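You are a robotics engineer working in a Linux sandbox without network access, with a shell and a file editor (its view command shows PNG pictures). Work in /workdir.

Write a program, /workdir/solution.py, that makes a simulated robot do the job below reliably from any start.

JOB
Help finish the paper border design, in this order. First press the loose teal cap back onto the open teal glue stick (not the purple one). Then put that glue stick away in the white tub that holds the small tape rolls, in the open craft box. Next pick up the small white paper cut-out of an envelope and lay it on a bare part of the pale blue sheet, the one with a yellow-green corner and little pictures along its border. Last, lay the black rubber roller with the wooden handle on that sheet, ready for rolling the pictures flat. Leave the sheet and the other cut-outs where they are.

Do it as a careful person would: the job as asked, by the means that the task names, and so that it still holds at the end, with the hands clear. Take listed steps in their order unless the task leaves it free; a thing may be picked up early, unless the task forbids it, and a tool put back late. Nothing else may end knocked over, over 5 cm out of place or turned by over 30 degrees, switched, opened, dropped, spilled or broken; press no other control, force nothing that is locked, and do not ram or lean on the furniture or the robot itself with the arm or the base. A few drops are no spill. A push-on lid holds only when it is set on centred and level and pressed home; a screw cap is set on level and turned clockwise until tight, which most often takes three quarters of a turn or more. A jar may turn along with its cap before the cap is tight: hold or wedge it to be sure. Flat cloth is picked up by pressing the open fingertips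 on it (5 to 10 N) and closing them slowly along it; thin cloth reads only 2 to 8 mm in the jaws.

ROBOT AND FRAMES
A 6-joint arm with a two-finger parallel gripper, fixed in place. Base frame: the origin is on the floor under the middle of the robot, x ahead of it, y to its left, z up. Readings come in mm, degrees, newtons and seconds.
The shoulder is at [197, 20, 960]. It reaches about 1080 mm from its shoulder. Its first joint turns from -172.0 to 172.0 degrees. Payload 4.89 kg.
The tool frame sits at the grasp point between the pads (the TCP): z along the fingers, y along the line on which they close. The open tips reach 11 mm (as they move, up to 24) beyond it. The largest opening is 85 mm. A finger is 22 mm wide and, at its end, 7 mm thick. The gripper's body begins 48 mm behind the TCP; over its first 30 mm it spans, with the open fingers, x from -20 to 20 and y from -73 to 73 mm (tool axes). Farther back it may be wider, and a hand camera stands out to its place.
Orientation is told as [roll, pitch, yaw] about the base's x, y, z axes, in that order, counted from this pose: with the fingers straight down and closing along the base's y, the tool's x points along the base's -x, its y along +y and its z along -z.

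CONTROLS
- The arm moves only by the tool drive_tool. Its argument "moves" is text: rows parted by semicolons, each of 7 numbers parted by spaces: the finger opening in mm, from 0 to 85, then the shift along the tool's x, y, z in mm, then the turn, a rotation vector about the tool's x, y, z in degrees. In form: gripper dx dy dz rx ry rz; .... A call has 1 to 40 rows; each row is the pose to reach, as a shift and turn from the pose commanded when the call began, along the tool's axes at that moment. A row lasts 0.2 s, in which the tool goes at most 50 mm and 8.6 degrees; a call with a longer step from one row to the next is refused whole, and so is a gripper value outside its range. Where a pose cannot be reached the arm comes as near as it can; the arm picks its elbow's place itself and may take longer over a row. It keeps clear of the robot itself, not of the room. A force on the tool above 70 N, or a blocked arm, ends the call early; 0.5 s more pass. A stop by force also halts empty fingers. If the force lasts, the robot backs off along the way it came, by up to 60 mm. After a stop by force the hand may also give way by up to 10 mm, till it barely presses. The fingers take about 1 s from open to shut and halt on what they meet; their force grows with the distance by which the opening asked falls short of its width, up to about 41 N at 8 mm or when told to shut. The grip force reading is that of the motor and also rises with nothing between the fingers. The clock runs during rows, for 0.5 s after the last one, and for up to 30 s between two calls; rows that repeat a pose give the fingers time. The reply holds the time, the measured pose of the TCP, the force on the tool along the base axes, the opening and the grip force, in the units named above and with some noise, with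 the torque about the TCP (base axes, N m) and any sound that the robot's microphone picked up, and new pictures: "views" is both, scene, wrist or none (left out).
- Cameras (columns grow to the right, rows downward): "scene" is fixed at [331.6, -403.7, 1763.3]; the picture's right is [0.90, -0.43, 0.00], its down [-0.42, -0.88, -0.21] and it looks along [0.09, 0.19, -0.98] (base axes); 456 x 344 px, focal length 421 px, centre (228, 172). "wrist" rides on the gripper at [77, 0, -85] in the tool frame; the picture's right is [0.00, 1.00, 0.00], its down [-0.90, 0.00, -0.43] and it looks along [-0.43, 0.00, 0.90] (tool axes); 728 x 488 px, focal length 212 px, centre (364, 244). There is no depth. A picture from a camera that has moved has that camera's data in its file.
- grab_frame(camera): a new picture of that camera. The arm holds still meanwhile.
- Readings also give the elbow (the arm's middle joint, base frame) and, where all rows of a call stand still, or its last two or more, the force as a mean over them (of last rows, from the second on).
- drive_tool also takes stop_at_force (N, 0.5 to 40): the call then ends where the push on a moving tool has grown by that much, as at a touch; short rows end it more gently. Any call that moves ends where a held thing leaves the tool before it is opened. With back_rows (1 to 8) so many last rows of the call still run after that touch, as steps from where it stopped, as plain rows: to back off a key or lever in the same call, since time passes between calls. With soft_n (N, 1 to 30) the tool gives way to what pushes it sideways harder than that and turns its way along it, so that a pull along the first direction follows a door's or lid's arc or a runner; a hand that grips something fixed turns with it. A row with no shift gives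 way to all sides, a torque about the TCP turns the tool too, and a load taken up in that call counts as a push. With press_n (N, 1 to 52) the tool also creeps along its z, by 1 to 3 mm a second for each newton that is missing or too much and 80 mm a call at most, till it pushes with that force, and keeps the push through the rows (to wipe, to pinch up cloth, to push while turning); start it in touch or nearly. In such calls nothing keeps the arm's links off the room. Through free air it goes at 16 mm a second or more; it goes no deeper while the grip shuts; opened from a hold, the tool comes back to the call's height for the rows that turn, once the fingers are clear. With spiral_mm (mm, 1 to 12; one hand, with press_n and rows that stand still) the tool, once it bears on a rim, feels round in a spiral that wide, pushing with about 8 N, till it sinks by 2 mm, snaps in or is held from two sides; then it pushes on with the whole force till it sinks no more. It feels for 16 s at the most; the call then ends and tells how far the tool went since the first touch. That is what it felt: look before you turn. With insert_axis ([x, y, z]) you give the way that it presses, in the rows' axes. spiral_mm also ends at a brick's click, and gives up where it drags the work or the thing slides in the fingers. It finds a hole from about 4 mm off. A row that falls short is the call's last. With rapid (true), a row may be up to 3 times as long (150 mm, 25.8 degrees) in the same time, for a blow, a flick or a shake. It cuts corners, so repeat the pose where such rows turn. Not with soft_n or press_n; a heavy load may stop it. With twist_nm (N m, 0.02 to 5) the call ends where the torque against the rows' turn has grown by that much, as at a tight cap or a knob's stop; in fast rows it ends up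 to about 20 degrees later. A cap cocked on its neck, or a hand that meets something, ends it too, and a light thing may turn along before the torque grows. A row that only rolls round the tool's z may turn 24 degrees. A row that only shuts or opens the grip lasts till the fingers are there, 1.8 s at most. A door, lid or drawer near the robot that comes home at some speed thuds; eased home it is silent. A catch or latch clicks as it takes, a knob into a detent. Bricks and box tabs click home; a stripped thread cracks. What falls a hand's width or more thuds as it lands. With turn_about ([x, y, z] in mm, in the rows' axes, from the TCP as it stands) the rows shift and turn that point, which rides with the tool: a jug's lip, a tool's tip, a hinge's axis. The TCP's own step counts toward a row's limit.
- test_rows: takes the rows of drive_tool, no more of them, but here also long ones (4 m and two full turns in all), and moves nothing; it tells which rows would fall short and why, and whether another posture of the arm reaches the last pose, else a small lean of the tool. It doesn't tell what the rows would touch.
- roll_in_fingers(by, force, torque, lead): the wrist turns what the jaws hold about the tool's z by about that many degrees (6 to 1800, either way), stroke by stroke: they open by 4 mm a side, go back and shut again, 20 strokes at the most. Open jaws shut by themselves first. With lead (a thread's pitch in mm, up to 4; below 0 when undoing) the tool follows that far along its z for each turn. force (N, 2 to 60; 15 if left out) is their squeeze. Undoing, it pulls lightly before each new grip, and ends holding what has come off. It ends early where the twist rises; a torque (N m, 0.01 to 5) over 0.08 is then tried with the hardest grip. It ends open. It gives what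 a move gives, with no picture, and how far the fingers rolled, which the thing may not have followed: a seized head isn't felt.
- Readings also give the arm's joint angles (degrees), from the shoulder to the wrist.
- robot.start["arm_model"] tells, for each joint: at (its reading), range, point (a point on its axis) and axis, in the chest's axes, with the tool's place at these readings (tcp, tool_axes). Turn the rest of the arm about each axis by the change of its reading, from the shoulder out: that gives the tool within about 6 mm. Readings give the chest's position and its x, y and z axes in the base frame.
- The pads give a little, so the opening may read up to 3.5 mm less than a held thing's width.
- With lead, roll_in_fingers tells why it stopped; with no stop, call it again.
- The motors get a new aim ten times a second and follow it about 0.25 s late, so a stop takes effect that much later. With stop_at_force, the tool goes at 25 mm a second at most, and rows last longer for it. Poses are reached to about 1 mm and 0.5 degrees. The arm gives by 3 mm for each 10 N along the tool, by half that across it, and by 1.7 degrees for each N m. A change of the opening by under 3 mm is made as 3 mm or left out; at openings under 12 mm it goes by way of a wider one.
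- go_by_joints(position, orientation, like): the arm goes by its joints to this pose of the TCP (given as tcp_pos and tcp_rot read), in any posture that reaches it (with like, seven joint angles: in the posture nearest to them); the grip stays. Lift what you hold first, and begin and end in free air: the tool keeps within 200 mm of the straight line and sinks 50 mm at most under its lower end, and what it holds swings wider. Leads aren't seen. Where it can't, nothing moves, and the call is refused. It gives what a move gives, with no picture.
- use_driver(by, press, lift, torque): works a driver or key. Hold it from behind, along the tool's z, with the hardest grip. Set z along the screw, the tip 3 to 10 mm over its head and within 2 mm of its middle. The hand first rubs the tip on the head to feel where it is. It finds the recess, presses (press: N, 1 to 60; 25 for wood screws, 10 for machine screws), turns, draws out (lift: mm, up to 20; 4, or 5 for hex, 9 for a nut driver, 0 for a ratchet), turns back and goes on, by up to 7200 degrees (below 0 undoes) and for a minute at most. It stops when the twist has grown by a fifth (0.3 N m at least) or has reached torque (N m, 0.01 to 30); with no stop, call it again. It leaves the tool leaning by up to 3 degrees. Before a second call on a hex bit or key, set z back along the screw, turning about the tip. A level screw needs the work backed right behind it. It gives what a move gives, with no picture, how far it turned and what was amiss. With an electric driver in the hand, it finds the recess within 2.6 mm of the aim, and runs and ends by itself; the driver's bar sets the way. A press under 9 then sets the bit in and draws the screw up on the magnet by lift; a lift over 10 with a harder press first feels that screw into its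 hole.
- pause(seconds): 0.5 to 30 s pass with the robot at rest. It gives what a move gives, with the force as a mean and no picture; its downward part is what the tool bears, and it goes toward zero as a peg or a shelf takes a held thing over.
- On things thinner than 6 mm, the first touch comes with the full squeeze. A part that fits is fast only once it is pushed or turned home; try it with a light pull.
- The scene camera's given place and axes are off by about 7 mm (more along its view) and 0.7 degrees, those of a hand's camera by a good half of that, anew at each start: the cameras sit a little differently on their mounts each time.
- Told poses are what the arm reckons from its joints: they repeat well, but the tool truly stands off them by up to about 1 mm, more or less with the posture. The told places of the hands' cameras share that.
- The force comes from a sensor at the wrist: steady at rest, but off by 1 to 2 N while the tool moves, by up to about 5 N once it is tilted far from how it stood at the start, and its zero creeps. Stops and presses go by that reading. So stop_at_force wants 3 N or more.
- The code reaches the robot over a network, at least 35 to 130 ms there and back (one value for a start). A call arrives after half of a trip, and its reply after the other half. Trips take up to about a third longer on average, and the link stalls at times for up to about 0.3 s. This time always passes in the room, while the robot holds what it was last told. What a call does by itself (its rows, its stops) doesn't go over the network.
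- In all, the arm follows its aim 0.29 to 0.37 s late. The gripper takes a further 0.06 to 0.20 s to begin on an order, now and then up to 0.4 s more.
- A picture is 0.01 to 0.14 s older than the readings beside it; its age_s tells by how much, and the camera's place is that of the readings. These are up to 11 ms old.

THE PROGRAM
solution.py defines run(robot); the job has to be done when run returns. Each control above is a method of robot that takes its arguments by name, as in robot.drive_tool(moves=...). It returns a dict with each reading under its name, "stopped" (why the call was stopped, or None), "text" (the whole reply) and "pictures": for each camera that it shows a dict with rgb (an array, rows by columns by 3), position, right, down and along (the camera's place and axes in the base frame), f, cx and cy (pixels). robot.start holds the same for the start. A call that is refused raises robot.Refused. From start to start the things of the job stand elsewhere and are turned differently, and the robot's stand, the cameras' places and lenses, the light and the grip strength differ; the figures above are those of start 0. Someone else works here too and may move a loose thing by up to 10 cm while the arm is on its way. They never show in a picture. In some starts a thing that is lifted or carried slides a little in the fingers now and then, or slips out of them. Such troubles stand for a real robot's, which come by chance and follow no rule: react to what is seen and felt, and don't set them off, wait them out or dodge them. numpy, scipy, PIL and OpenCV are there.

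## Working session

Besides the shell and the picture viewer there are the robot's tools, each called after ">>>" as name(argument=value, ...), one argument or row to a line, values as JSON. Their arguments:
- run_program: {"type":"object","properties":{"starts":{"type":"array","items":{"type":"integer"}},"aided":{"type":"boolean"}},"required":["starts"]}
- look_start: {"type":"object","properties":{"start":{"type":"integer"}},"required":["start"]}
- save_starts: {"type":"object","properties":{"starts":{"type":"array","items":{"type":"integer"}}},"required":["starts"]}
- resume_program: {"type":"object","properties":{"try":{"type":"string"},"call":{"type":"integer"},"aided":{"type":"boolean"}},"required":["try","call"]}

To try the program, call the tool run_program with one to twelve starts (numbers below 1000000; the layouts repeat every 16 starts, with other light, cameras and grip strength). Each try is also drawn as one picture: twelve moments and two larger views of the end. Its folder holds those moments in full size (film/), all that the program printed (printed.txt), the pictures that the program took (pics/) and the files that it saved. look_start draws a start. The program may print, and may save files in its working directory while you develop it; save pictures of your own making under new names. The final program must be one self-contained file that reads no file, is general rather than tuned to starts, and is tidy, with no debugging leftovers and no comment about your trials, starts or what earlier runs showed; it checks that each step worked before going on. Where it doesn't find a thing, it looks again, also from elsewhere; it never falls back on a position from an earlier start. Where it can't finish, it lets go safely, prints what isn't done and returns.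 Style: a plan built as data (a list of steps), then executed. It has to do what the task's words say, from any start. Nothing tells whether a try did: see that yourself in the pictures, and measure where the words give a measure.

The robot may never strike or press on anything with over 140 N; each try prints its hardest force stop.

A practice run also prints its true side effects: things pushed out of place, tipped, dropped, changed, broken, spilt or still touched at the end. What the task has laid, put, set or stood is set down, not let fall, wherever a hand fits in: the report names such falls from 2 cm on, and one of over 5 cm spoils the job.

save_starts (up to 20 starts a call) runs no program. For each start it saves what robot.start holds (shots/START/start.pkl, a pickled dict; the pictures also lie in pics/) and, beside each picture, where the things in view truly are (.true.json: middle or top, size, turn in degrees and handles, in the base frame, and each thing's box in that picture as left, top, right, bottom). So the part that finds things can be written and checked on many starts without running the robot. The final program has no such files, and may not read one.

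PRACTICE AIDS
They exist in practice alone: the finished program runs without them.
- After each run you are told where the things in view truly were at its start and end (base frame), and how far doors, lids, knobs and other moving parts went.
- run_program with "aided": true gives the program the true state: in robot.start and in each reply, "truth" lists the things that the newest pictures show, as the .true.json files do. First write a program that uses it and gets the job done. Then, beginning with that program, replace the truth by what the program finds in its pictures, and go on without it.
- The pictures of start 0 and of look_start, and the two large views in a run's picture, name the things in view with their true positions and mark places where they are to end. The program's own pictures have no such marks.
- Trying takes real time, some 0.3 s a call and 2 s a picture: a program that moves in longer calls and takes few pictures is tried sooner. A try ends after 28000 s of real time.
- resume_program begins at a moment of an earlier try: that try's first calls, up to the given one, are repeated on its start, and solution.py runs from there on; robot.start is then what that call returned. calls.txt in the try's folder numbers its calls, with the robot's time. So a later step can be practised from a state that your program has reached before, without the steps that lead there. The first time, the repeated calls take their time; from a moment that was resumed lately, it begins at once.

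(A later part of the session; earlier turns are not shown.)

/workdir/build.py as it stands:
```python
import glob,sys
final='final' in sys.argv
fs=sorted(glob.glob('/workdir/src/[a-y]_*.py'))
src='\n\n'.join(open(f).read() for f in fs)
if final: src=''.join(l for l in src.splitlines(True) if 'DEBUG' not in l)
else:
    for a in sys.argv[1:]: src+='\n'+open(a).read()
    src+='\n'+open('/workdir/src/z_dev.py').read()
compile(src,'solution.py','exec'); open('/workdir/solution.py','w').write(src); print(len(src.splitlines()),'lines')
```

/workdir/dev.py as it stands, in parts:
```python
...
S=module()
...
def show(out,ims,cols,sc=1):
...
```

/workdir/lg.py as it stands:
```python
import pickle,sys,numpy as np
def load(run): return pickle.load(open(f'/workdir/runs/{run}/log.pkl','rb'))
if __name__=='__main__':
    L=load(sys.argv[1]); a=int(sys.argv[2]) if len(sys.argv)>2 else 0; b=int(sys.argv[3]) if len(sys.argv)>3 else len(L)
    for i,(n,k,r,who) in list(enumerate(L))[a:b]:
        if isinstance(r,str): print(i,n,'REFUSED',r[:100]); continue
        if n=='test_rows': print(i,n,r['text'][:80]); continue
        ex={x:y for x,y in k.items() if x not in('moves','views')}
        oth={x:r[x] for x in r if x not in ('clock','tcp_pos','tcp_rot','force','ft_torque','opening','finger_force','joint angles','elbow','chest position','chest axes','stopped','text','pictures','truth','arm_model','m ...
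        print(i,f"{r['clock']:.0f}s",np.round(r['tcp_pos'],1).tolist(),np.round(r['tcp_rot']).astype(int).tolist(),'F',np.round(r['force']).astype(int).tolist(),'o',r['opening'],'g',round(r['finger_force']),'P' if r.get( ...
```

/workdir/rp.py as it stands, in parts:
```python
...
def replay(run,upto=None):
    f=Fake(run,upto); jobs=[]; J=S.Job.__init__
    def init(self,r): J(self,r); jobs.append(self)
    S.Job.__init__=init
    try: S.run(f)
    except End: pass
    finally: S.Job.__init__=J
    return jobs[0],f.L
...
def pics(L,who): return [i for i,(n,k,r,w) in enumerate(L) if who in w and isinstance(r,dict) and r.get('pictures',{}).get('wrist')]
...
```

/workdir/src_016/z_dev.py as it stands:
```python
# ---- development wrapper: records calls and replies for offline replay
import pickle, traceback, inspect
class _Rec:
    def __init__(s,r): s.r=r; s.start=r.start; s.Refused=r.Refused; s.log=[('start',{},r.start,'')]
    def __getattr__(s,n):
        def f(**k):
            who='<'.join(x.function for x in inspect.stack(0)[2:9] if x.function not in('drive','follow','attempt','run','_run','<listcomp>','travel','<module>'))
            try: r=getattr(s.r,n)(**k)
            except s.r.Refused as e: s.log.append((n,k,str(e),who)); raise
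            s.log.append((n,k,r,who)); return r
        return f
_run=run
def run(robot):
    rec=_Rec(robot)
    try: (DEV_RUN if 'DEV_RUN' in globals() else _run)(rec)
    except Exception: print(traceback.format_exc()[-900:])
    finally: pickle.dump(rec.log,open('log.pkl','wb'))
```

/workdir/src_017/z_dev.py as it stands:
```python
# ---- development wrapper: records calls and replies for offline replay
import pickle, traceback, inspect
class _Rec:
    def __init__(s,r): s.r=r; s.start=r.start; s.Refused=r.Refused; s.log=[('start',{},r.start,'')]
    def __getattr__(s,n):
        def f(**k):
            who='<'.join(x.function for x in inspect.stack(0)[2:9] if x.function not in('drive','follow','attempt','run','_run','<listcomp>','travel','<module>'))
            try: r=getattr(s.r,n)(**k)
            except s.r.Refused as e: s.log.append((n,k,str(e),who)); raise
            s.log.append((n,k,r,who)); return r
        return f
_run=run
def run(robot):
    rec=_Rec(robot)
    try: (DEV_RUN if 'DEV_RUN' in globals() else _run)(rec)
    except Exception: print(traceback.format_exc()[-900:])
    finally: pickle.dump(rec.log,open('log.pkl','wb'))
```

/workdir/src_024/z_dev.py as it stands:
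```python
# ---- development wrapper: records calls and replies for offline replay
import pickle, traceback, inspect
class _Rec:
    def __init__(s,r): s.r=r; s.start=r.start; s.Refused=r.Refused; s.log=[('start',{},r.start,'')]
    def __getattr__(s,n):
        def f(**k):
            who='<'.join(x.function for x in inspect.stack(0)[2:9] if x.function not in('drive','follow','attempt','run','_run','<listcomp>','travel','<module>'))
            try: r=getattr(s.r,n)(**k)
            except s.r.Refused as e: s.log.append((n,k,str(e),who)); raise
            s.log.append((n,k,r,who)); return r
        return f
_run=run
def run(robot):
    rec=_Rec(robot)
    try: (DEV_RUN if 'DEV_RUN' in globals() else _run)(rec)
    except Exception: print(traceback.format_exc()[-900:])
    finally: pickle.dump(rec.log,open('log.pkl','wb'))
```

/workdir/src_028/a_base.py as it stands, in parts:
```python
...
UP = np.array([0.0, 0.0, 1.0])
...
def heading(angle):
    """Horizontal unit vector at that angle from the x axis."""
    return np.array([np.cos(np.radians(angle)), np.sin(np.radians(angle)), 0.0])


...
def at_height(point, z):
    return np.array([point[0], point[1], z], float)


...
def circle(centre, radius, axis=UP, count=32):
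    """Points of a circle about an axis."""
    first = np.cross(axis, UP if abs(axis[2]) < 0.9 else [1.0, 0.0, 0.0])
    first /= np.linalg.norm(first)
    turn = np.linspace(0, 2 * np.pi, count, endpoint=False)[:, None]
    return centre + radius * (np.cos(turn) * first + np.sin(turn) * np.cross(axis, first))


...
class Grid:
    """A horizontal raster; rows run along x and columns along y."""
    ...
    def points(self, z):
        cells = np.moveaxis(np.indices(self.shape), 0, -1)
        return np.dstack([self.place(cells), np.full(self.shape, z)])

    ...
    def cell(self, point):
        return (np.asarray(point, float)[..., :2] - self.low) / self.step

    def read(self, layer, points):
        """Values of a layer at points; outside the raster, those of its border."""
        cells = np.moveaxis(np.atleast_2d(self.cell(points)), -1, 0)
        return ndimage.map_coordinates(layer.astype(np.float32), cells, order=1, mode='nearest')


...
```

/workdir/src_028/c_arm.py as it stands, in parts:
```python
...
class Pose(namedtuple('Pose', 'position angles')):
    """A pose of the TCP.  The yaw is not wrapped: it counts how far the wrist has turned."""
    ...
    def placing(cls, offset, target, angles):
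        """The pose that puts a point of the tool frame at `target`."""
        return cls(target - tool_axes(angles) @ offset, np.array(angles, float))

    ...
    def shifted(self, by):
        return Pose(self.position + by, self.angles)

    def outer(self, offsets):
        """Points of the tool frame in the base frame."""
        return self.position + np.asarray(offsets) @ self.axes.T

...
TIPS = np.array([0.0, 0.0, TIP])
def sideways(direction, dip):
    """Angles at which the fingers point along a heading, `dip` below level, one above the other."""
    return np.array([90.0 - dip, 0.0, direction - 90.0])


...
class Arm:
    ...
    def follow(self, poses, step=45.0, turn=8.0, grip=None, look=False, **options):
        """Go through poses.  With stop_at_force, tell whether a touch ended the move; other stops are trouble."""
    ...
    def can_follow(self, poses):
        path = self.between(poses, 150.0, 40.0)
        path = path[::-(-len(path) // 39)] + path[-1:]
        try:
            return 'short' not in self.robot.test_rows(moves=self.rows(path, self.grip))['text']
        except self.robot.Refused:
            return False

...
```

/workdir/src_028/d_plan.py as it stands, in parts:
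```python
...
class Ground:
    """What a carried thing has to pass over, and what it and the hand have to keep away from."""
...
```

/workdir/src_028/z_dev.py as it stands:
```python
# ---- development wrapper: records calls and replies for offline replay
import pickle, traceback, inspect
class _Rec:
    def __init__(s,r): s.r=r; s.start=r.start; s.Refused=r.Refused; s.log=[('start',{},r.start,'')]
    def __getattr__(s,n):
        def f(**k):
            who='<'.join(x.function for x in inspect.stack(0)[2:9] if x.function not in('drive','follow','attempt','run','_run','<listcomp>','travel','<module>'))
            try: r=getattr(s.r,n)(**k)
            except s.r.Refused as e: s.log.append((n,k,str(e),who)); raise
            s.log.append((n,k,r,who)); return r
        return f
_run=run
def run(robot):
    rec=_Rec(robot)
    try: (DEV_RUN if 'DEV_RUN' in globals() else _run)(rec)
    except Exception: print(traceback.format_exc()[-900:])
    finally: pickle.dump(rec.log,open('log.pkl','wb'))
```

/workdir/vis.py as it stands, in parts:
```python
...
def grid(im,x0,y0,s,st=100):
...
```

```bash
cd /workdir; python3 lg.py 029_start112 76 130 | cut -c1-150 | sed 's/stopped in row//'; echo; python3 lg.py 029_start111 158 190 | cut -c1-150| sed 's/stopped in row//'
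```

```text
76 233s [494.1, -644.2, 942.6] [0, 0, -58] F [0, 0, 0] o 85.3 g 0 P    look<close_look<locate<find_roller<take_
77 239s [519.5, -542.6, 880.1] [0, 0, 28] F [0, -1, 1] o 85.3 g 0 P    look<close_look<locate<find_roller<take_
78 244s [478.6, -564.2, 821.8] [0, 0, 28] F [-1, 0, 0] o 37.7 g 0 P    take_roller
79 247s [478.7, -564.3, 777.8] [0, 0, 28] F [0, 0, 1] o 37.7 g 0   {'stop_at_force': 4.0}  feel<take_roller
80 249s [478.7, -564.2, 777.9] [0, 0, 28] F [-1, 0, 1] o 20.7 g 25     jaws<take_roller<_run_code
81 256s [809.3, -265.2, 807.2] [0, 0, -2] F [0, 0, 0] o 0.0 g 20   21: the held thing left the tool; t   carry<lay_roller
82 257s [809.3, -265.2, 807.1] [0, 0, -2] F [0, 0, 0] o 29.9 g 0     jaws<clear_hand<<genexpr><back_off
83 260s [809.2, -265.2, 984.5] [0, 0, -2] F [0, 0, 0] o 29.9 g 0     clear_hand<<genexpr><back_off
84 263s [830.6, -350.0, 944.5] [0, 0, -25] F [0, 0, 0] o 85.3 g 0 P    look<close_look<locate<find_roller<take_
85 265s [745.7, -364.9, 944.5] [0, 0, -28] F [0, 0, 1] o 85.3 g 0 P    look<close_look<locate<find_roller<take_
86 269s [838.0, -317.5, 879.8] [0, 0, 0] F [-1, 0, 0] o 85.3 g 0 P    look<close_look<locate<find_roller<take_
87 273s [720.0, -18.9, 1015.9] [0, 0, -1] F [0, -1, 0] o 85.3 g 0 P    look<survey<locate<find_roller<take_roll
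88 275s [906.4, -23.0, 1013.9] [0, 0, -1] F [0, 0, 0] o 85.3 g 0 P    look<survey<locate<find_roller<take_roll
89 278s [858.7, -281.1, 1015.3] [0, 0, -12] F [0, 0, 1] o 85.3 g 0 P    look<survey<locate<find_roller<take_roll
90 281s [666.0, -209.2, 1014.9] [0, 0, -12] F [0, 0, 0] o 85.3 g 0 P    look<survey<locate<find_roller<take_roll
91 283s [585.7, -393.0, 1014.4] [0, 0, -23] F [-1, 0, 0] o 85.3 g 0 P    look<survey<locate<find_roller<take_roll
92 286s [732.9, -510.5, 1014.8] [0, 0, -23] F [-1, 0, 1] o 85.3 g 0 P    look<survey<locate<find_roller<take_roll
93 289s [541.9, -689.5, 1015.1] [0, 0, -34] F [0, 0, 0] o 85.3 g 0 P    look<survey<locate<find_roller<take_roll
94 291s [472.0, -580.1, 1015.2] [0, 0, -34] F [0, 0, 1] o 85.3 g 0 P    look<survey<locate<find_roller<take_roll
95 297s [783.6, -328.0, 878.4] [0, 0, 0] F [-1, 0, 0] o 85.3 g 0 P    look<close_look<locate<find_roller<take_
96 301s [737.0, -328.6, 821.6] [0, 0, 0] F [-1, 0, 1] o 38.4 g 0 P    take_roller
97 303s [736.8, -328.3, 985.1] [0, 0, 0] F [-1, 0, 0] o 38.4 g 0     clear_hand<<genexpr><back_off
98 306s [831.2, -349.2, 944.2] [0, 0, -24] F [0, 0, 1] o 85.3 g 0 P    look<close_look<locate<find_roller<take_
99 310s [837.0, -314.1, 880.4] [0, 0, 3] F [0, 0, 1] o 85.3 g 0 P    look<close_look<locate<find_roller<take_
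100 314s [794.2, -322.9, 821.7] [0, 0, 3] F [-1, 0, 0] o 37.7 g 0 P    take_roller
101 317s [794.2, -322.8, 776.8] [0, 0, 3] F [-1, 0, 1] o 37.7 g 0   {'stop_at_force': 4.0}  feel<take_roller
102 318s [794.7, -322.5, 776.9] [0, 0, 3] F [-1, 0, 1] o 20.7 g 25     jaws<take_roller<_run_code
103 322s [867.2, -199.2, 807.5] [0, 0, -18] F [0, 0, 1] o 0.0 g 21   8: the held thing left the tool; th   carry<lay_roller
104 324s [867.3, -199.5, 807.7] [0, 0, -18] F [-1, 0, 1] o 29.9 g 0     jaws<clear_hand<<genexpr><back_off
105 326s [867.3, -199.1, 984.6] [0, 0, -18] F [0, 0, 0] o 29.9 g 0     clear_hand<<genexpr><back_off
106 329s [900.5, -296.6, 947.2] [0, -3, -19] F [0, 0, 0] o 85.3 g 0 P    look<close_look<locate<find_roller<take_
107 332s [826.7, -306.9, 945.6] [0, 0, -22] F [-1, 0, 1] o 85.3 g 0 P    look<close_look<locate<find_roller<take_
108 336s [913.1, -278.4, 879.9] [0, -1, -3] F [0, 0, 1] o 85.3 g 0 P    look<close_look<locate<find_roller<take_
109 339s [907.2, -23.5, 995.1] [0, 0, -1] F [-1, 0, 1] o 85.3 g 0 P    look<survey<locate<find_roller<take_roll
110 342s [719.9, -18.2, 994.4] [0, 0, -1] F [0, 0, 1] o 85.3 g 0 P    look<survey<locate<find_roller<take_roll
111 345s [627.0, -301.2, 994.9] [0, 0, -18] F [0, 0, 0] o 85.3 g 0 P    look<survey<locate<find_roller<take_roll
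112 348s [805.2, -400.3, 995.8] [0, 0, -18] F [-1, 0, 1] o 85.3 g 0 P    look<survey<locate<find_roller<take_roll
113 351s [541.9, -689.5, 993.9] [0, 0, -34] F [0, 0, 1] o 85.3 g 0 P    look<survey<locate<find_roller<take_roll
114 353s [472.2, -580.3, 994.5] [0, 0, -34] F [0, -1, 0] o 85.3 g 0 P    look<survey<locate<find_roller<take_roll
115 360s [862.6, -285.8, 880.5] [0, 0, -3] F [0, 0, 1] o 85.3 g 0 P    look<close_look<locate<find_roller<take_
116 364s [814.7, -281.8, 822.7] [0, 0, -3] F [0, 0, 1] o 38.4 g 0 P    take_roller
117 367s [814.8, -281.9, 777.0] [0, 0, -3] F [-1, 0, 0] o 38.4 g 0   {'stop_at_force': 4.0}  feel<take_roller
118 369s [814.8, -281.9, 777.2] [0, 0, -3] F [0, 0, 0] o 20.7 g 25     jaws<take_roller<_run_code
119 378s [533.3, 114.1, 807.3] [0, 0, 100] F [-1, 0, 0] o 20.7 g 24     carry<lay_roller
120 381s [532.2, 112.2, 779.4] [0, 0, 100] F [-2, 0, 5] o 20.7 g 24   {'stop_at_force': 16.0}  feel<lay_roller
121 383s [532.3, 112.1, 779.4] [0, 1, 100] F [-1, 0, 0] o 37.7 g 0     jaws<let_go<lay_roller
122 385s [531.6, 112.7, 822.3] [0, 0, 100] F [-1, 0, 0] o 37.7 g 0     let_go<lay_roller
123 388s [519.5, 184.5, 964.7] [0, 0, 100] F [-1, 0, 1] o 84.7 g 0 P    look<check_roller
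124 389s [519.5, 184.5, 984.3] [0, 0, 100] F [-1, 0, 0] o 84.7 g 0     clear_hand<<genexpr><back_off

158 459s [431.2, -597.5, 778.2] [0, 0, -15] F [0, 0, 0] o 38.0 g 0   {'stop_at_force': 4.0}  feel<take_roller
159 461s [431.2, -597.5, 778.3] [0, 0, -15] F [0, 1, 0] o 20.8 g 38     jaws<take_roller<_run_code
160 466s [562.7, -501.7, 808.3] [0, 0, -6] F [-1, 0, -1] o 0.0 g 31   9: the held thing left the tool; th   carry<lay_roller
161 468s [562.7, -501.7, 808.2] [0, 0, -6] F [-1, 0, -1] o 30.0 g 0     jaws<clear_hand<<genexpr><back_off
162 470s [562.8, -501.8, 985.0] [0, 0, -6] F [-1, 1, -1] o 30.0 g 0     clear_hand<<genexpr><back_off
163 473s [564.3, -608.7, 945.4] [0, 0, -50] F [-1, 1, 0] o 85.2 g 0 P    look<close_look<locate<find_roller<take_
164 477s [471.5, -608.2, 944.5] [0, 0, -56] F [0, 0, 0] o 85.2 g 0 P    look<close_look<locate<find_roller<take_
165 482s [590.6, -567.7, 881.2] [0, 0, -14] F [-1, 0, 0] o 85.2 g 0 P    look<close_look<locate<find_roller<take_
166 485s [457.0, -590.5, 1014.2] [0, 0, -35] F [0, 0, 0] o 85.2 g 0 P    look<survey<locate<find_roller<take_roll
167 487s [524.4, -701.1, 1015.7] [0, 0, -35] F [-1, 1, 0] o 85.2 g 0 P    look<survey<locate<find_roller<take_roll
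168 490s [697.0, -553.0, 1014.3] [0, 0, -25] F [-1, 1, 0] o 85.2 g 0 P    look<survey<locate<find_roller<take_roll
169 493s [506.7, -378.8, 1015.7] [0, 0, -25] F [-1, 0, 0] o 85.2 g 0 P    look<survey<locate<find_roller<take_roll
170 495s [543.1, -224.9, 1015.6] [0, 0, -16] F [-1, 0, 0] o 85.2 g 0 P    look<survey<locate<find_roller<take_roll
171 498s [823.3, -363.9, 1014.2] [0, 0, -16] F [-1, 1, 0] o 85.2 g 0 P    look<survey<locate<find_roller<take_roll
172 501s [893.8, -147.4, 1014.9] [0, 0, -6] F [-1, 1, 0] o 85.2 g 0 P    look<survey<locate<find_roller<take_roll
173 504s [617.0, -97.5, 1016.2] [0, 0, -6] F [0, 1, 0] o 85.2 g 0 P    look<survey<locate<find_roller<take_roll
174 510s [531.8, -570.7, 879.6] [0, 0, -14] F [-1, 0, 0] o 85.2 g 0 P    look<close_look<locate<find_roller<take_
175 515s [487.0, -560.3, 822.7] [0, 0, -13] F [-1, 1, 0] o 38.0 g 0 P    take_roller
176 518s [486.8, -558.9, 778.0] [0, 0, -13] F [-1, 1, 0] o 38.0 g 0   {'stop_at_force': 4.0}  feel<take_roller
177 520s [486.8, -558.9, 778.1] [0, 0, -13] F [0, 1, 1] o 20.8 g 38     jaws<take_roller<_run_code
178 530s [621.1, 115.8, 806.5] [0, 0, 9] F [-1, 0, -1] o 20.8 g 38     carry<lay_roller
179 534s [481.9, 68.4, 807.6] [0, 0, 100] F [-1, 0, -2] o 20.8 g 37     carry<lay_roller
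180 536s [482.6, 68.5, 780.7] [0, 1, 100] F [-2, 0, 7] o 20.8 g 38   {'stop_at_force': 16.0}  feel<lay_roller
181 538s [482.6, 68.4, 780.6] [0, 1, 100] F [-1, 0, 1] o 38.4 g 0     jaws<let_go<lay_roller
182 540s [482.0, 69.1, 823.1] [0, 0, 100] F [-1, 0, 0] o 38.4 g 0     let_go<lay_roller
183 543s [469.8, 140.6, 964.7] [0, 0, 100] F [-1, 0, 0] o 85.2 g 0 P    look<check_roller
184 545s [470.8, 141.0, 985.1] [0, 0, 100] F [-1, 0, 0] o 85.2 g 0     clear_hand<<genexpr><back_off
```

```bash
cd /workdir && cat > t_r3.py <<'E'
from rp import *
import sys
ims=[]
for run in sys.argv[1:]:
    rec=[]; R=S.Ground.route
    def route(self,a,b,load):
        w=R(self,a,b,load); rec.append((self,w,load)); return w
    S.Ground.route=route
    job,L=replay(run); S.Ground.route=R
    G,way,load=rec[-1]; ch=job.chart; z=job.z; o=job.places['tub'].centre-[483,-97,0]
    g=S.Grid(o[:2]+(380,-420),o[:2]+(950,270),1.0); P=g.points(z)
    im=np.full(P.shape[:2]+(3,),(220,170,110),np.uint8)
    for m,c in ((G.scraps,(150,220,150)),(G.bulky,(60,160,60)),(G.tall,(255,0,0))): im[ch.grid.read(m,P)<0]=c
    im[ch.grid.read(ch.top,P)<.5]=60; im[ch.grid.read(job.sheet.room,P)>0]=(200,220,255)
    for p in way:
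        q=p.outer(load); c=(0,0,0) if q[:,2].min()<z+40 else (255,0,255)
        for part in (q[:12],q[12:]): cv2.polylines(im,[np.int32(g.cell(part)[:,::-1])],True,c,1)
    cv2.circle(im,tuple(np.int32(g.cell(o+[533,-14,0])[::-1]).tolist()),14,(0,0,255),2)
    ims.append(im)
show('v/a.png',ims,2,1)
E
python3 t_r3.py 029_start111 029_start112 2>&1 | grep -v -e Done -e Trouble
```

```text
(no output)
```

View /workdir/v/a.png

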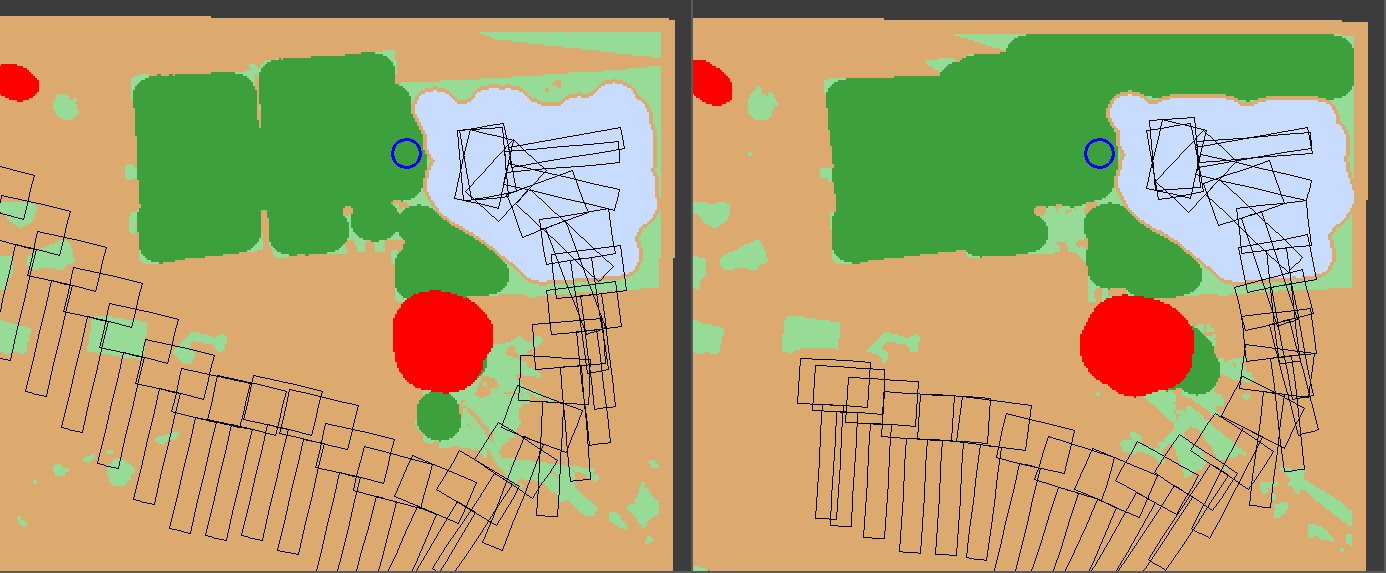

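```bash
cd /workdir && for r in 029_start112 029_start111 029_start110 029_start113; do python3 lg.py $r 0 300 | grep -E "lay_env" | grep -v test_rows| cut -c1-130| sed 's/stopped in row//'; echo; done; python3 - <<'E'
from rp import *
from PIL import Image
L=lg.load('029_start112'); a=pics(L,'check_stick')[0]; b=pics(L,'check_envelope')[0]
ims=[np.asarray(L[i][2]['pictures']['wrist']['rgb'])[:320] for i in (a,b)]
L=lg.load('029_start111'); a=pics(L,'check_stick')[0]; b=pics(L,'check_envelope')[0]
ims+=[np.asarray(L[i][2]['pictures']['wrist']['rgb'])[:320] for i in (a,b)]
show('v/a.png',ims,2)
E
```

```text
70 215s [582.2, 111.1, 795.3] [52, 0, -31] F [0, 1, 0] o 1.7 g 25     lay_envelope<_run_code
71 217s [580.2, 110.2, 777.3] [52, 0, -30] F [1, 1, 1] o 1.7 g 25   {'stop_at_force': 3.0}  feel<lay_envelope
72 218s [580.2, 110.2, 777.3] [52, 0, -30] F [1, 1, 1] o 12.2 g 0     jaws<lay_envelope<_run_code
73 221s [561.5, 77.6, 777.5] [52, 0, -30] F [0, 2, 0] o 12.2 g 0     lay_envelope<_run_code
74 224s [561.7, 78.3, 919.5] [0, 0, -30] F [-1, 0, 0] o 12.2 g 0     lay_envelope<_run_code

149 428s [534.3, 71.0, 795.6] [52, 0, -18] F [-5, -3, 0] o 1.2 g 38     lay_envelope<_run_code
150 430s [536.0, 69.6, 778.1] [52, 0, -18] F [-5, -3, 0] o 1.2 g 38   {'stop_at_force': 3.0}  feel<lay_envelope
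151 432s [536.0, 69.6, 778.0] [52, 0, -18] F [-5, -4, 0] o 12.4 g 0     jaws<lay_envelope<_run_code
152 435s [524.1, 33.7, 778.2] [52, 0, -18] F [-5, -3, 0] o 12.4 g 0     lay_envelope<_run_code
153 438s [524.4, 34.1, 919.4] [0, 0, -18] F [-1, 0, 0] o 12.4 g 0     lay_envelope<_run_code

69 210s [535.4, 74.9, 794.1] [52, 0, -18] F [0, 1, 1] o 1.2 g 33     lay_envelope<_run_code
70 212s [532.5, 74.5, 777.4] [52, 0, -17] F [0, 1, 0] o 1.2 g 33   {'stop_at_force': 3.0}  feel<lay_envelope
71 213s [532.5, 74.5, 777.4] [52, 0, -17] F [0, 1, 0] o 12.4 g 0     jaws<lay_envelope<_run_code
72 216s [522.0, 38.8, 777.3] [52, 0, -17] F [0, 1, 1] o 12.4 g 0     lay_envelope<_run_code
73 219s [521.2, 37.7, 919.5] [0, 0, -17] F [0, 0, 1] o 12.4 g 0     lay_envelope<_run_code

70 220s [528.2, 66.6, 798.3] [53, 0, -34] F [-1, -3, 1] o 1.2 g 29     lay_envelope<_run_code
71 222s [526.0, 66.9, 777.9] [52, 0, -34] F [-1, -3, 2] o 1.2 g 28   {'stop_at_force': 3.0}  feel<lay_envelope
72 224s [526.0, 66.9, 777.9] [52, 0, -34] F [-1, -3, 2] o 12.5 g 0     jaws<lay_envelope<_run_code
73 226s [504.8, 35.0, 777.8] [52, 0, -34] F [-1, -3, 1] o 12.5 g 0     lay_envelope<_run_code
74 229s [504.4, 35.3, 919.5] [0, 0, -34] F [0, 0, 0] o 12.5 g 0     lay_envelope<_run_code
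```

View /workdir/v/a.png

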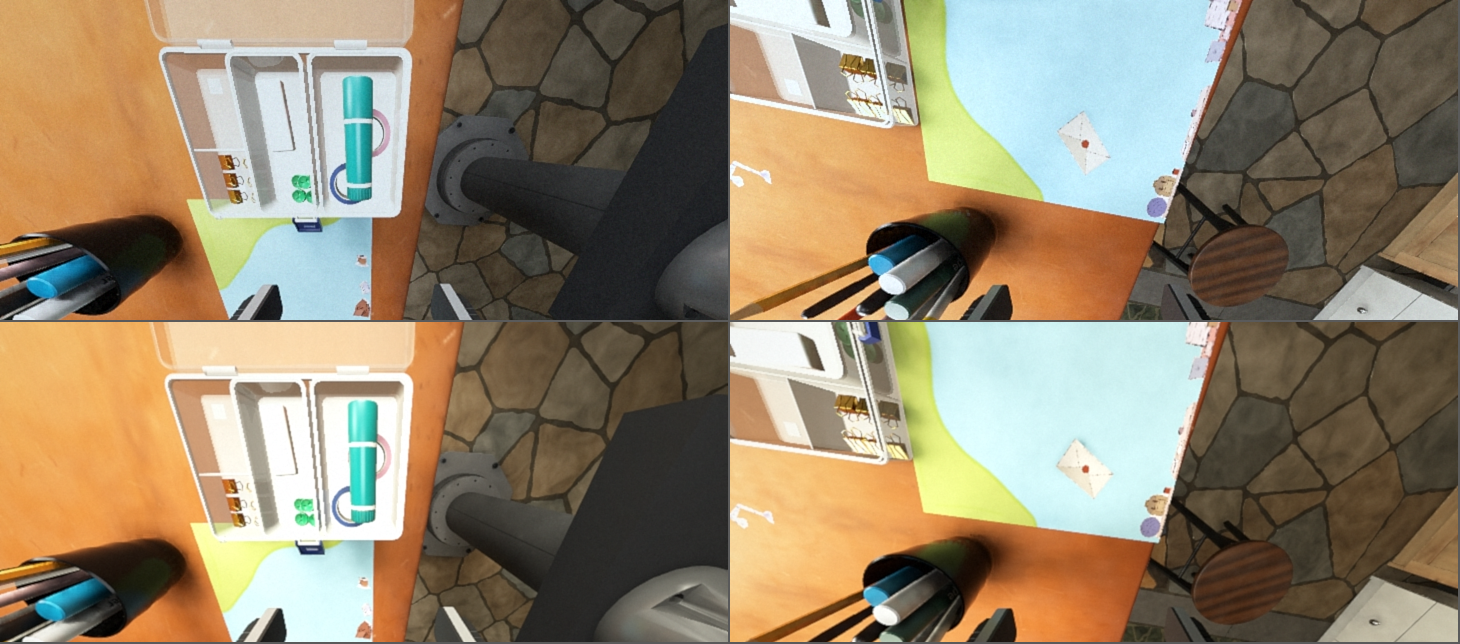

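```bash
cd /workdir && for r in runs/029_* runs/027_start[138] runs/026_* runs/025_*; do r=$(basename $r); echo -n "$r: "; python3 - $r <<'E'
import lg,sys,numpy as np
L=lg.load(sys.argv[1]); t=[(n,r) for n,k,r,w in L if w.startswith(('lay_env','can_follow<lay_env','feel<lay_env'))]
print(sum(n=='test_rows' for n,r in t),[ (np.round(r['tcp_pos']).tolist(),round(r['tcp_rot'][2]+90)) for n,r in t if n!='test_rows'][1], [r['text'][:150] for n,r in t if n=='test_rows' and 'short' in r['text']][:1])
E
done
```

```text
029_start109: 1 ([632.0, 182.0, 778.0], -60) []
029_start110: 3 ([532.0, 74.0, 777.0], 73) ["would fall short: row 3, 4, 5, 6, 7, 8, 9 (row 3: the arm would meet the robot's body; short by 129.0 mm and 18.0 degrees; another posture of the arm "]
029_start111: 3 ([536.0, 70.0, 778.0], 72) ["would fall short: row 3, 4, 5, 6, 7, 8, 9 (row 3: the arm would meet the robot's body; short by 130.0 mm and 18.0 degrees; another posture of the arm "]
029_start112: 3 ([580.0, 110.0, 777.0], 60) ["would fall short: row 2, 3, 4, 5, 6, 7, 8, 9 (row 2: the arm would meet the robot's body; short by 6.0 mm and 1.0 degrees; another posture of the arm "]
029_start113: 3 ([526.0, 67.0, 778.0], 56) ["would fall short: row 3, 4, 5, 6, 7, 8, 9 (row 3: the arm would meet the robot's body; short by 128.0 mm and 19.0 degrees; another posture of the arm "]
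029_start114: 1 ([634.0, 90.0, 778.0], -69) []
029_start115: 1 ([633.0, 180.0, 778.0], -61) []
029_start116: 1 ([632.0, 136.0, 779.0], -65) []
027_start1: 3 ([527.0, 77.0, 777.0], 58) ["would fall short: row 3, 4, 5, 6, 7, 8, 9 (row 3: the arm would meet the robot's body; short by 132.0 mm and 18.0 degrees; another posture of the arm "]
027_start3: 1 ([629.0, 189.0, 778.0], -60) []
027_start8: 2 ([569.0, 88.0, 777.0], 41) ["would fall short: row 3, 4, 5, 6, 7, 8, 9 (row 3: the arm would meet the robot's body; short by 112.0 mm and 16.0 degrees; another posture of the arm "]
026_start1: 3 ([526.0, 76.0, 777.0], 58) ["would fall short: row 3, 4, 5, 6, 7, 8, 9 (row 3: the arm would meet the robot's body; short by 129.0 mm and 18.0 degrees; another posture of the arm "]
026_start3: 1 ([629.0, 189.0, 778.0], -60) []
026_start4: 1 ([642.0, 146.0, 776.0], -64) []
026_start8: 2 ([569.0, 75.0, 778.0], 40) ["would fall short: row 3, 4, 5, 6, 7, 8, 9 (row 3: the arm would meet the robot's body; short by 105.0 mm and 15.0 degrees; another posture of the arm "]
025_start0: 2 ([569.0, 134.0, 777.0], 47) ["would fall short: row 2, 3, 4, 5, 6, 7, 8, 9 (row 2: the arm would meet the robot's body; short by 10.0 mm and 1.0 degrees; another posture of the arm"]
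025_start1: 3 ([527.0, 76.0, 777.0], 57) ["would fall short: row 3, 4, 5, 6, 7, 8, 9 (row 3: the arm would meet the robot's body; short by 131.0 mm and 18.0 degrees; another posture of the arm "]
025_start2: 1 ([635.0, 88.0, 779.0], -70) []
025_start3: 1 ([628.0, 188.0, 778.0], -60) []
```

```bash
cd /workdir && cat > dev_dir.py <<'E'
def DEV_RUN(robot):
    arm=Arm(robot); z=750.
    print(robot.start['chest position'])
    high=Pose(np.array([345.,-380,915]),np.array([0,0,-75.]))
    arm.follow([Pose(at_height(high.position,1000),high.angles),high,Pose(high.position,sideways(15,38))])
    print(arm.reply['joint angles'])
    steep=arm.pose
    dirs=np.arange(-110,91,10.)
    print(' '*12+' '.join(f'{int(d/10):3d}' for d in dirs))
    for sx,sy in ((548,150),(548,100),(548,50),(596,150),(596,100),(596,50),(645,150),(645,50)):
        spot=np.array([sx,sy,z]); out=[]
        for d in dirs:
            pose=Pose.placing(TIPS, spot-16*heading(d)+13.5*UP, sideways(d,38.))
            way=[Pose(at_height(pose.position,915),pose.angles),pose.shifted(18*UP),pose,pose.shifted(-40*heading(d))]
            out.append('  +' if arm.can_follow(way) else '  .')
        print(f'{sx:5d} {sy:5d} '+' '.join(out))
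E
python3 build.py dev_dir.py
```

```text
2079 lines
```

>>> run_program(
  starts=[1],
  aided=true,
)

```text
start 1: the program ran to its end; ended at 15 s after 170 calls; force stops 0; side effects: none; picture: runs/030_start1/film.png
truly, at the start (base frame, mm): glue stick middle [435.0, -405.0, 796.0], turned -90.0 degrees; tape tub middle [433.0, -147.0, 777.0], turned -86.0 degrees; envelope cut-out middle [665.0, -354.0, 750.0], its own corners [[652.0, -327.0, 750.0], [645.0, -378.0, 751.0], [678.0, -383.0, 751.0], [685.0, -331.0, 750.0]], 100% lying open; border sheet middle [513.0, 56.0, 750.0], its own corners [[396.0, 188.0, 750.0], [414.0, -91.0, 750.0], [630.0, -76.0, 750.0], [612.0, 202.0, 750.0]], 100% lying open; rubber roller middle [423.0, -564.0, 762.0], turned 111.0 degrees; glue stick cap middle [412.0, -455.0, 832.0], turned -90.0 degrees; glue stick paste middle [435.0, -405.0, 797.0], slid to -0.0 (shut 0.0, open 48.0); glue stick middle [412.0, -455.0, 796.0], turned -90.0 degrees; box lid middle [498.0, -278.0, 769.0], turned to 188.0 degrees (shut 0.0, open 188.0); roller drum middle [399.0, -502.0, 766.0], turned to 2.9 degrees (shut 0.0, open 360.0); paper tape roll middle [425.0, -157.0, 765.0], turned -90.0 degrees; eraser middle [512.0, -165.0, 763.0], turned -82.0 degrees; cap cut-out middle [541.0, -456.0, 750.0], its own corners [[532.0, -439.0, 750.0], [534.0, -479.0, 751.0], [554.0, -452.0, 750.0], [548.0, -441.0, 750.0]], 100% lying open; button tub middle [501.0, -143.0, 777.0], turned -86.0 degrees; compartment box middle [488.0, -143.0, 770.0], turned -86.0 degrees; paper tape roll middle [441.0, -109.0, 765.0], turned -90.0 degrees
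truly, at the end (base frame, mm): glue stick middle [435.0, -405.0, 796.0], turned -90.0 degrees; tape tub middle [433.0, -147.0, 777.0], turned -86.0 degrees; envelope cut-out middle [665.0, -354.0, 750.0], its own corners [[652.0, -327.0, 750.0], [645.0, -378.0, 751.0], [678.0, -383.0, 751.0], [685.0, -331.0, 750.0]], 100% lying open; border sheet middle [513.0, 56.0, 750.0], its own corners [[396.0, 188.0, 750.0], [414.0, -91.0, 750.0], [630.0, -76.0, 750.0], [612.0, 202.0, 750.0]], 100% lying open; rubber roller middle [423.0, -564.0, 762.0], turned 111.0 degrees; glue stick cap middle [412.0, -455.0, 832.0], turned -90.0 degrees; glue stick paste middle [435.0, -405.0, 797.0], slid to -0.0 (shut 0.0, open 48.0); glue stick middle [412.0, -455.0, 796.0], turned -90.0 degrees; glue stick wheel middle [435.0, -405.0, 756.0], turned to -0.0 degrees (shut 0.0, open 2880.0); roller drum middle [399.0, -502.0, 766.0], turned to 2.9 degrees (shut 0.0, open 360.0); box lid middle [498.0, -278.0, 769.0], turned to 188.0 degrees (shut 0.0, open 188.0); cap cut-out middle [541.0, -456.0, 750.0], its own corners [[532.0, -439.0, 750.0], [534.0, -479.0, 751.0], [554.0, -452.0, 750.0], [548.0, -441.0, 750.0]], 100% lying open; paper tape roll middle [425.0, -157.0, 765.0], turned -90.0 degrees; shoe cut-out middle [585.0, -421.0, 750.0], its own corners [[570.0, -408.0, 750.0], [587.0, -445.0, 751.0], [597.0, -411.0, 750.0], [589.0, -399.0, 750.0]], 100% lying open; eraser middle [512.0, -165.0, 763.0], turned -82.0 degrees; compartment box middle [488.0, -143.0, 770.0], turned -86.0 degrees
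truly, parts that move: glue stick paste slides from 0 (shut) to 48 (open) mm: -0 at the start, -0 to -0 on the way, -0 at the end; box lid turns from 0 (shut) to 188 (open) degrees: 188 at the start, 188 to 188 on the way, 188 at the end; roller drum turns from 0 (shut) to 360 (open) degrees: 2.9 at the start, 2.9 to 2.9 on the way, 2.9 at the end; glue stick wheel turns from 0 (shut) to 2880 (open) degrees: -0 at the start, -0 to -0 on the way, -0 at the end
[-0.0, -0.0, 959.9]
[-94.5, 7.2, 0.0, 128.2, 112.2, 41.9, -30.1]
            -11 -10  -9  -8  -7  -6  -5  -4  -3  -2  -1   0   1   2   3   4   5   6   7   8   9
  548   150   .   .   .   .   .   .   .   .   .   .   .   .   .   .   .   +   +   +   +   +   +
  548   100   .   .   .   .   .   .   .   .   .   .   .   .   .   .   .   +   +   +   +   +   +
  548    50   .   .   .   .   .   .   .   .   .   .   .   .   .   .   .   +   +   +   +   +   +
  596   150   .   .   .   .   .   .   .   .   .   .   .   .   .   +   +   +   +   +   +   +   +
  596   100   .   .   .   .   .   .   .   .   .   .   .   .   .   +   +   +   +   +   +   +   +
  596    50   .   .   .   .   .   .   .   .   .   .   .   .   +   +   +   +   +   +   +   +   +
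  645   150   .   .   .   .   .   .   .   .   .   .   .   +   +   +   +   +   +   +   +   +   +
  645    50   .   .   .   .   .   .   .   +   +   +   +   +   +   +   +   +   +   +   +   +   +
```

```bash
cd /workdir && cat > dev_dir.py <<'E'
def DEV_RUN(robot):
    arm=Arm(robot); z=750.
    high=Pose(np.array([345.,-380,915]),np.array([0,0,-75.]))
    arm.follow([Pose(at_height(high.position,1000),high.angles),high,Pose(high.position,sideways(15,10))])
    dirs=np.arange(-90,51,10.)
    print(' '*12+' '.join(f'{int(d/10):3d}' for d in dirs))
    for sx,sy in ((548,150),(548,100),(548,50),(596,150),(596,50),(645,150),(645,50)):
        spot=np.array([sx,sy,z]); out=[]
        for d in dirs:
            pose=Pose.placing(TIPS, spot-16*heading(d)+13.5*UP, sideways(d,38.))
            way=[Pose(at_height(p.position,935),p.angles*[0,0,1]) for p in (arm.pose,pose)]+[pose.shifted(90*UP),pose.shifted(18*UP),pose,pose.shifted(-40*heading(d))]
            out.append('  +' if arm.can_follow(way) else '  .')
        print(f'{sx:5d} {sy:5d} '+' '.join(out))
E
python3 build.py dev_dir.py
```

```text
2076 lines
```

>>> resume_program(
  try="030_start1",
  call=0,
  aided=true,
)

```text
refused: call: 1 to 170 in that try
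```

>>> run_program(
  starts=[2],
  aided=true,
)

```text
start 2: the program ran to its end; ended at 11 s after 107 calls; force stops 0; side effects: none; picture: runs/031_start2/film.png
truly, at the start (base frame, mm): glue stick middle [535.0, -455.0, 796.0], turned -90.0 degrees; tape tub middle [533.0, -197.0, 777.0], turned -86.0 degrees; envelope cut-out middle [765.0, -404.0, 750.0], its own corners [[752.0, -377.0, 750.0], [745.0, -428.0, 751.0], [778.0, -433.0, 751.0], [785.0, -381.0, 750.0]], 100% lying open; border sheet middle [613.0, 6.0, 750.0], its own corners [[496.0, 138.0, 750.0], [514.0, -141.0, 750.0], [730.0, -126.0, 750.0], [712.0, 152.0, 750.0]], 100% lying open; rubber roller middle [660.0, -792.0, 762.0], turned 130.0 degrees; paper tape roll middle [525.0, -207.0, 765.0], turned -90.0 degrees; paper tape roll middle [541.0, -159.0, 765.0], turned -90.0 degrees; button tub middle [601.0, -193.0, 777.0], turned -86.0 degrees; compartment box middle [588.0, -193.0, 770.0], turned -86.0 degrees; eraser middle [612.0, -215.0, 763.0], turned -82.0 degrees; box latch middle [583.0, -114.0, 779.0], turned to 128.0 degrees (shut 0.0, open 128.0); button middle [581.0, -143.0, 765.0], turned 160.0 degrees; button middle [589.0, -157.0, 762.0], turned -150.0 degrees; box lid middle [598.0, -328.0, 769.0], turned to 188.0 degrees (shut 0.0, open 188.0); button middle [596.0, -142.0, 762.0], turned -100.0 degrees; binder clip jaw middle [638.0, -173.0, 760.0], turned to -0.0 degrees (shut 0.0, open 35.0)
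truly, at the end (base frame, mm): glue stick middle [535.0, -455.0, 796.0], turned -90.0 degrees; tape tub middle [533.0, -197.0, 777.0], turned -86.0 degrees; envelope cut-out middle [765.0, -404.0, 750.0], its own corners [[752.0, -377.0, 750.0], [745.0, -428.0, 751.0], [778.0, -433.0, 751.0], [785.0, -381.0, 750.0]], 100% lying open; border sheet middle [613.0, 6.0, 750.0], its own corners [[496.0, 138.0, 750.0], [514.0, -141.0, 750.0], [730.0, -126.0, 750.0], [712.0, 152.0, 750.0]], 100% lying open; rubber roller middle [660.0, -792.0, 762.0], turned 130.0 degrees; glue stick cap middle [512.0, -505.0, 832.0], turned -90.0 degrees; glue stick paste middle [535.0, -455.0, 797.0], slid to -0.0 (shut 0.0, open 48.0); glue stick middle [512.0, -505.0, 796.0], turned -90.0 degrees; glue stick wheel middle [535.0, -455.0, 756.0], turned to -0.0 degrees (shut 0.0, open 2880.0); paper tape roll middle [525.0, -207.0, 765.0], turned -90.0 degrees; box lid middle [598.0, -328.0, 769.0], turned to 188.0 degrees (shut 0.0, open 188.0); paper tape roll middle [541.0, -159.0, 765.0], turned -90.0 degrees; compartment box middle [588.0, -193.0, 770.0], turned -86.0 degrees; eraser middle [612.0, -215.0, 763.0], turned -82.0 degrees; button tub middle [601.0, -193.0, 777.0], turned -86.0 degrees; cap cut-out middle [641.0, -506.0, 750.0], its own corners [[632.0, -489.0, 750.0], [634.0, -529.0, 751.0], [654.0, -502.0, 750.0], [648.0, -492.0, 750.0]], 100% lying open
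truly, parts that move: box latch turns from 0 (shut) to 128 (open) degrees: 128 at the start, 128 to 128 on the way, 128 at the end; box lid turns from 0 (shut) to 188 (open) degrees: 188 at the start, 188 to 188 on the way, 188 at the end; binder clip jaw turns from 0 (shut) to 35 (open) degrees: -0 at the start, -0 to -0 on the way, -0 at the end; glue stick paste slides from 0 (shut) to 48 (open) mm: -0 at the start, -0 to -0 on the way, -0 at the end; glue stick wheel turns from 0 (shut) to 2880 (open) degrees: -0 at the start, -0 to -0 on the way, -0 at the end; glue stick wheel turns from 0 (shut) to 2880 (open) degrees: -0 at the start, -0 to -0 on the way, -0 at the end; glue stick wheel turns from 0 (shut) to 2880 (open) degrees: -0 at the start, -0 to -0 on the way, -0 at the end
             -9  -8  -7  -6  -5  -4  -3  -2  -1   0   1   2   3   4   5
  548   150   .   .   .   .   +   +   +   +   +   +   .   .   .   +   +
  548   100   .   .   .   +   +   +   +   +   +   .   .   .   .   +   +
  548    50   .   .   .   +   +   +   +   +   .   .   .   .   .   +   +
  596   150   .   .   .   .   +   +   +   +   +   +   +   +   +   +   +
  596    50   .   .   .   +   +   +   +   +   +   +   +   +   +   +   +
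  645   150   .   .   .   +   +   +   +   +   +   +   +   +   +   +   +
  645    50   .   .   +   +   +   +   +   +   +   +   +   +   +   +   +
```

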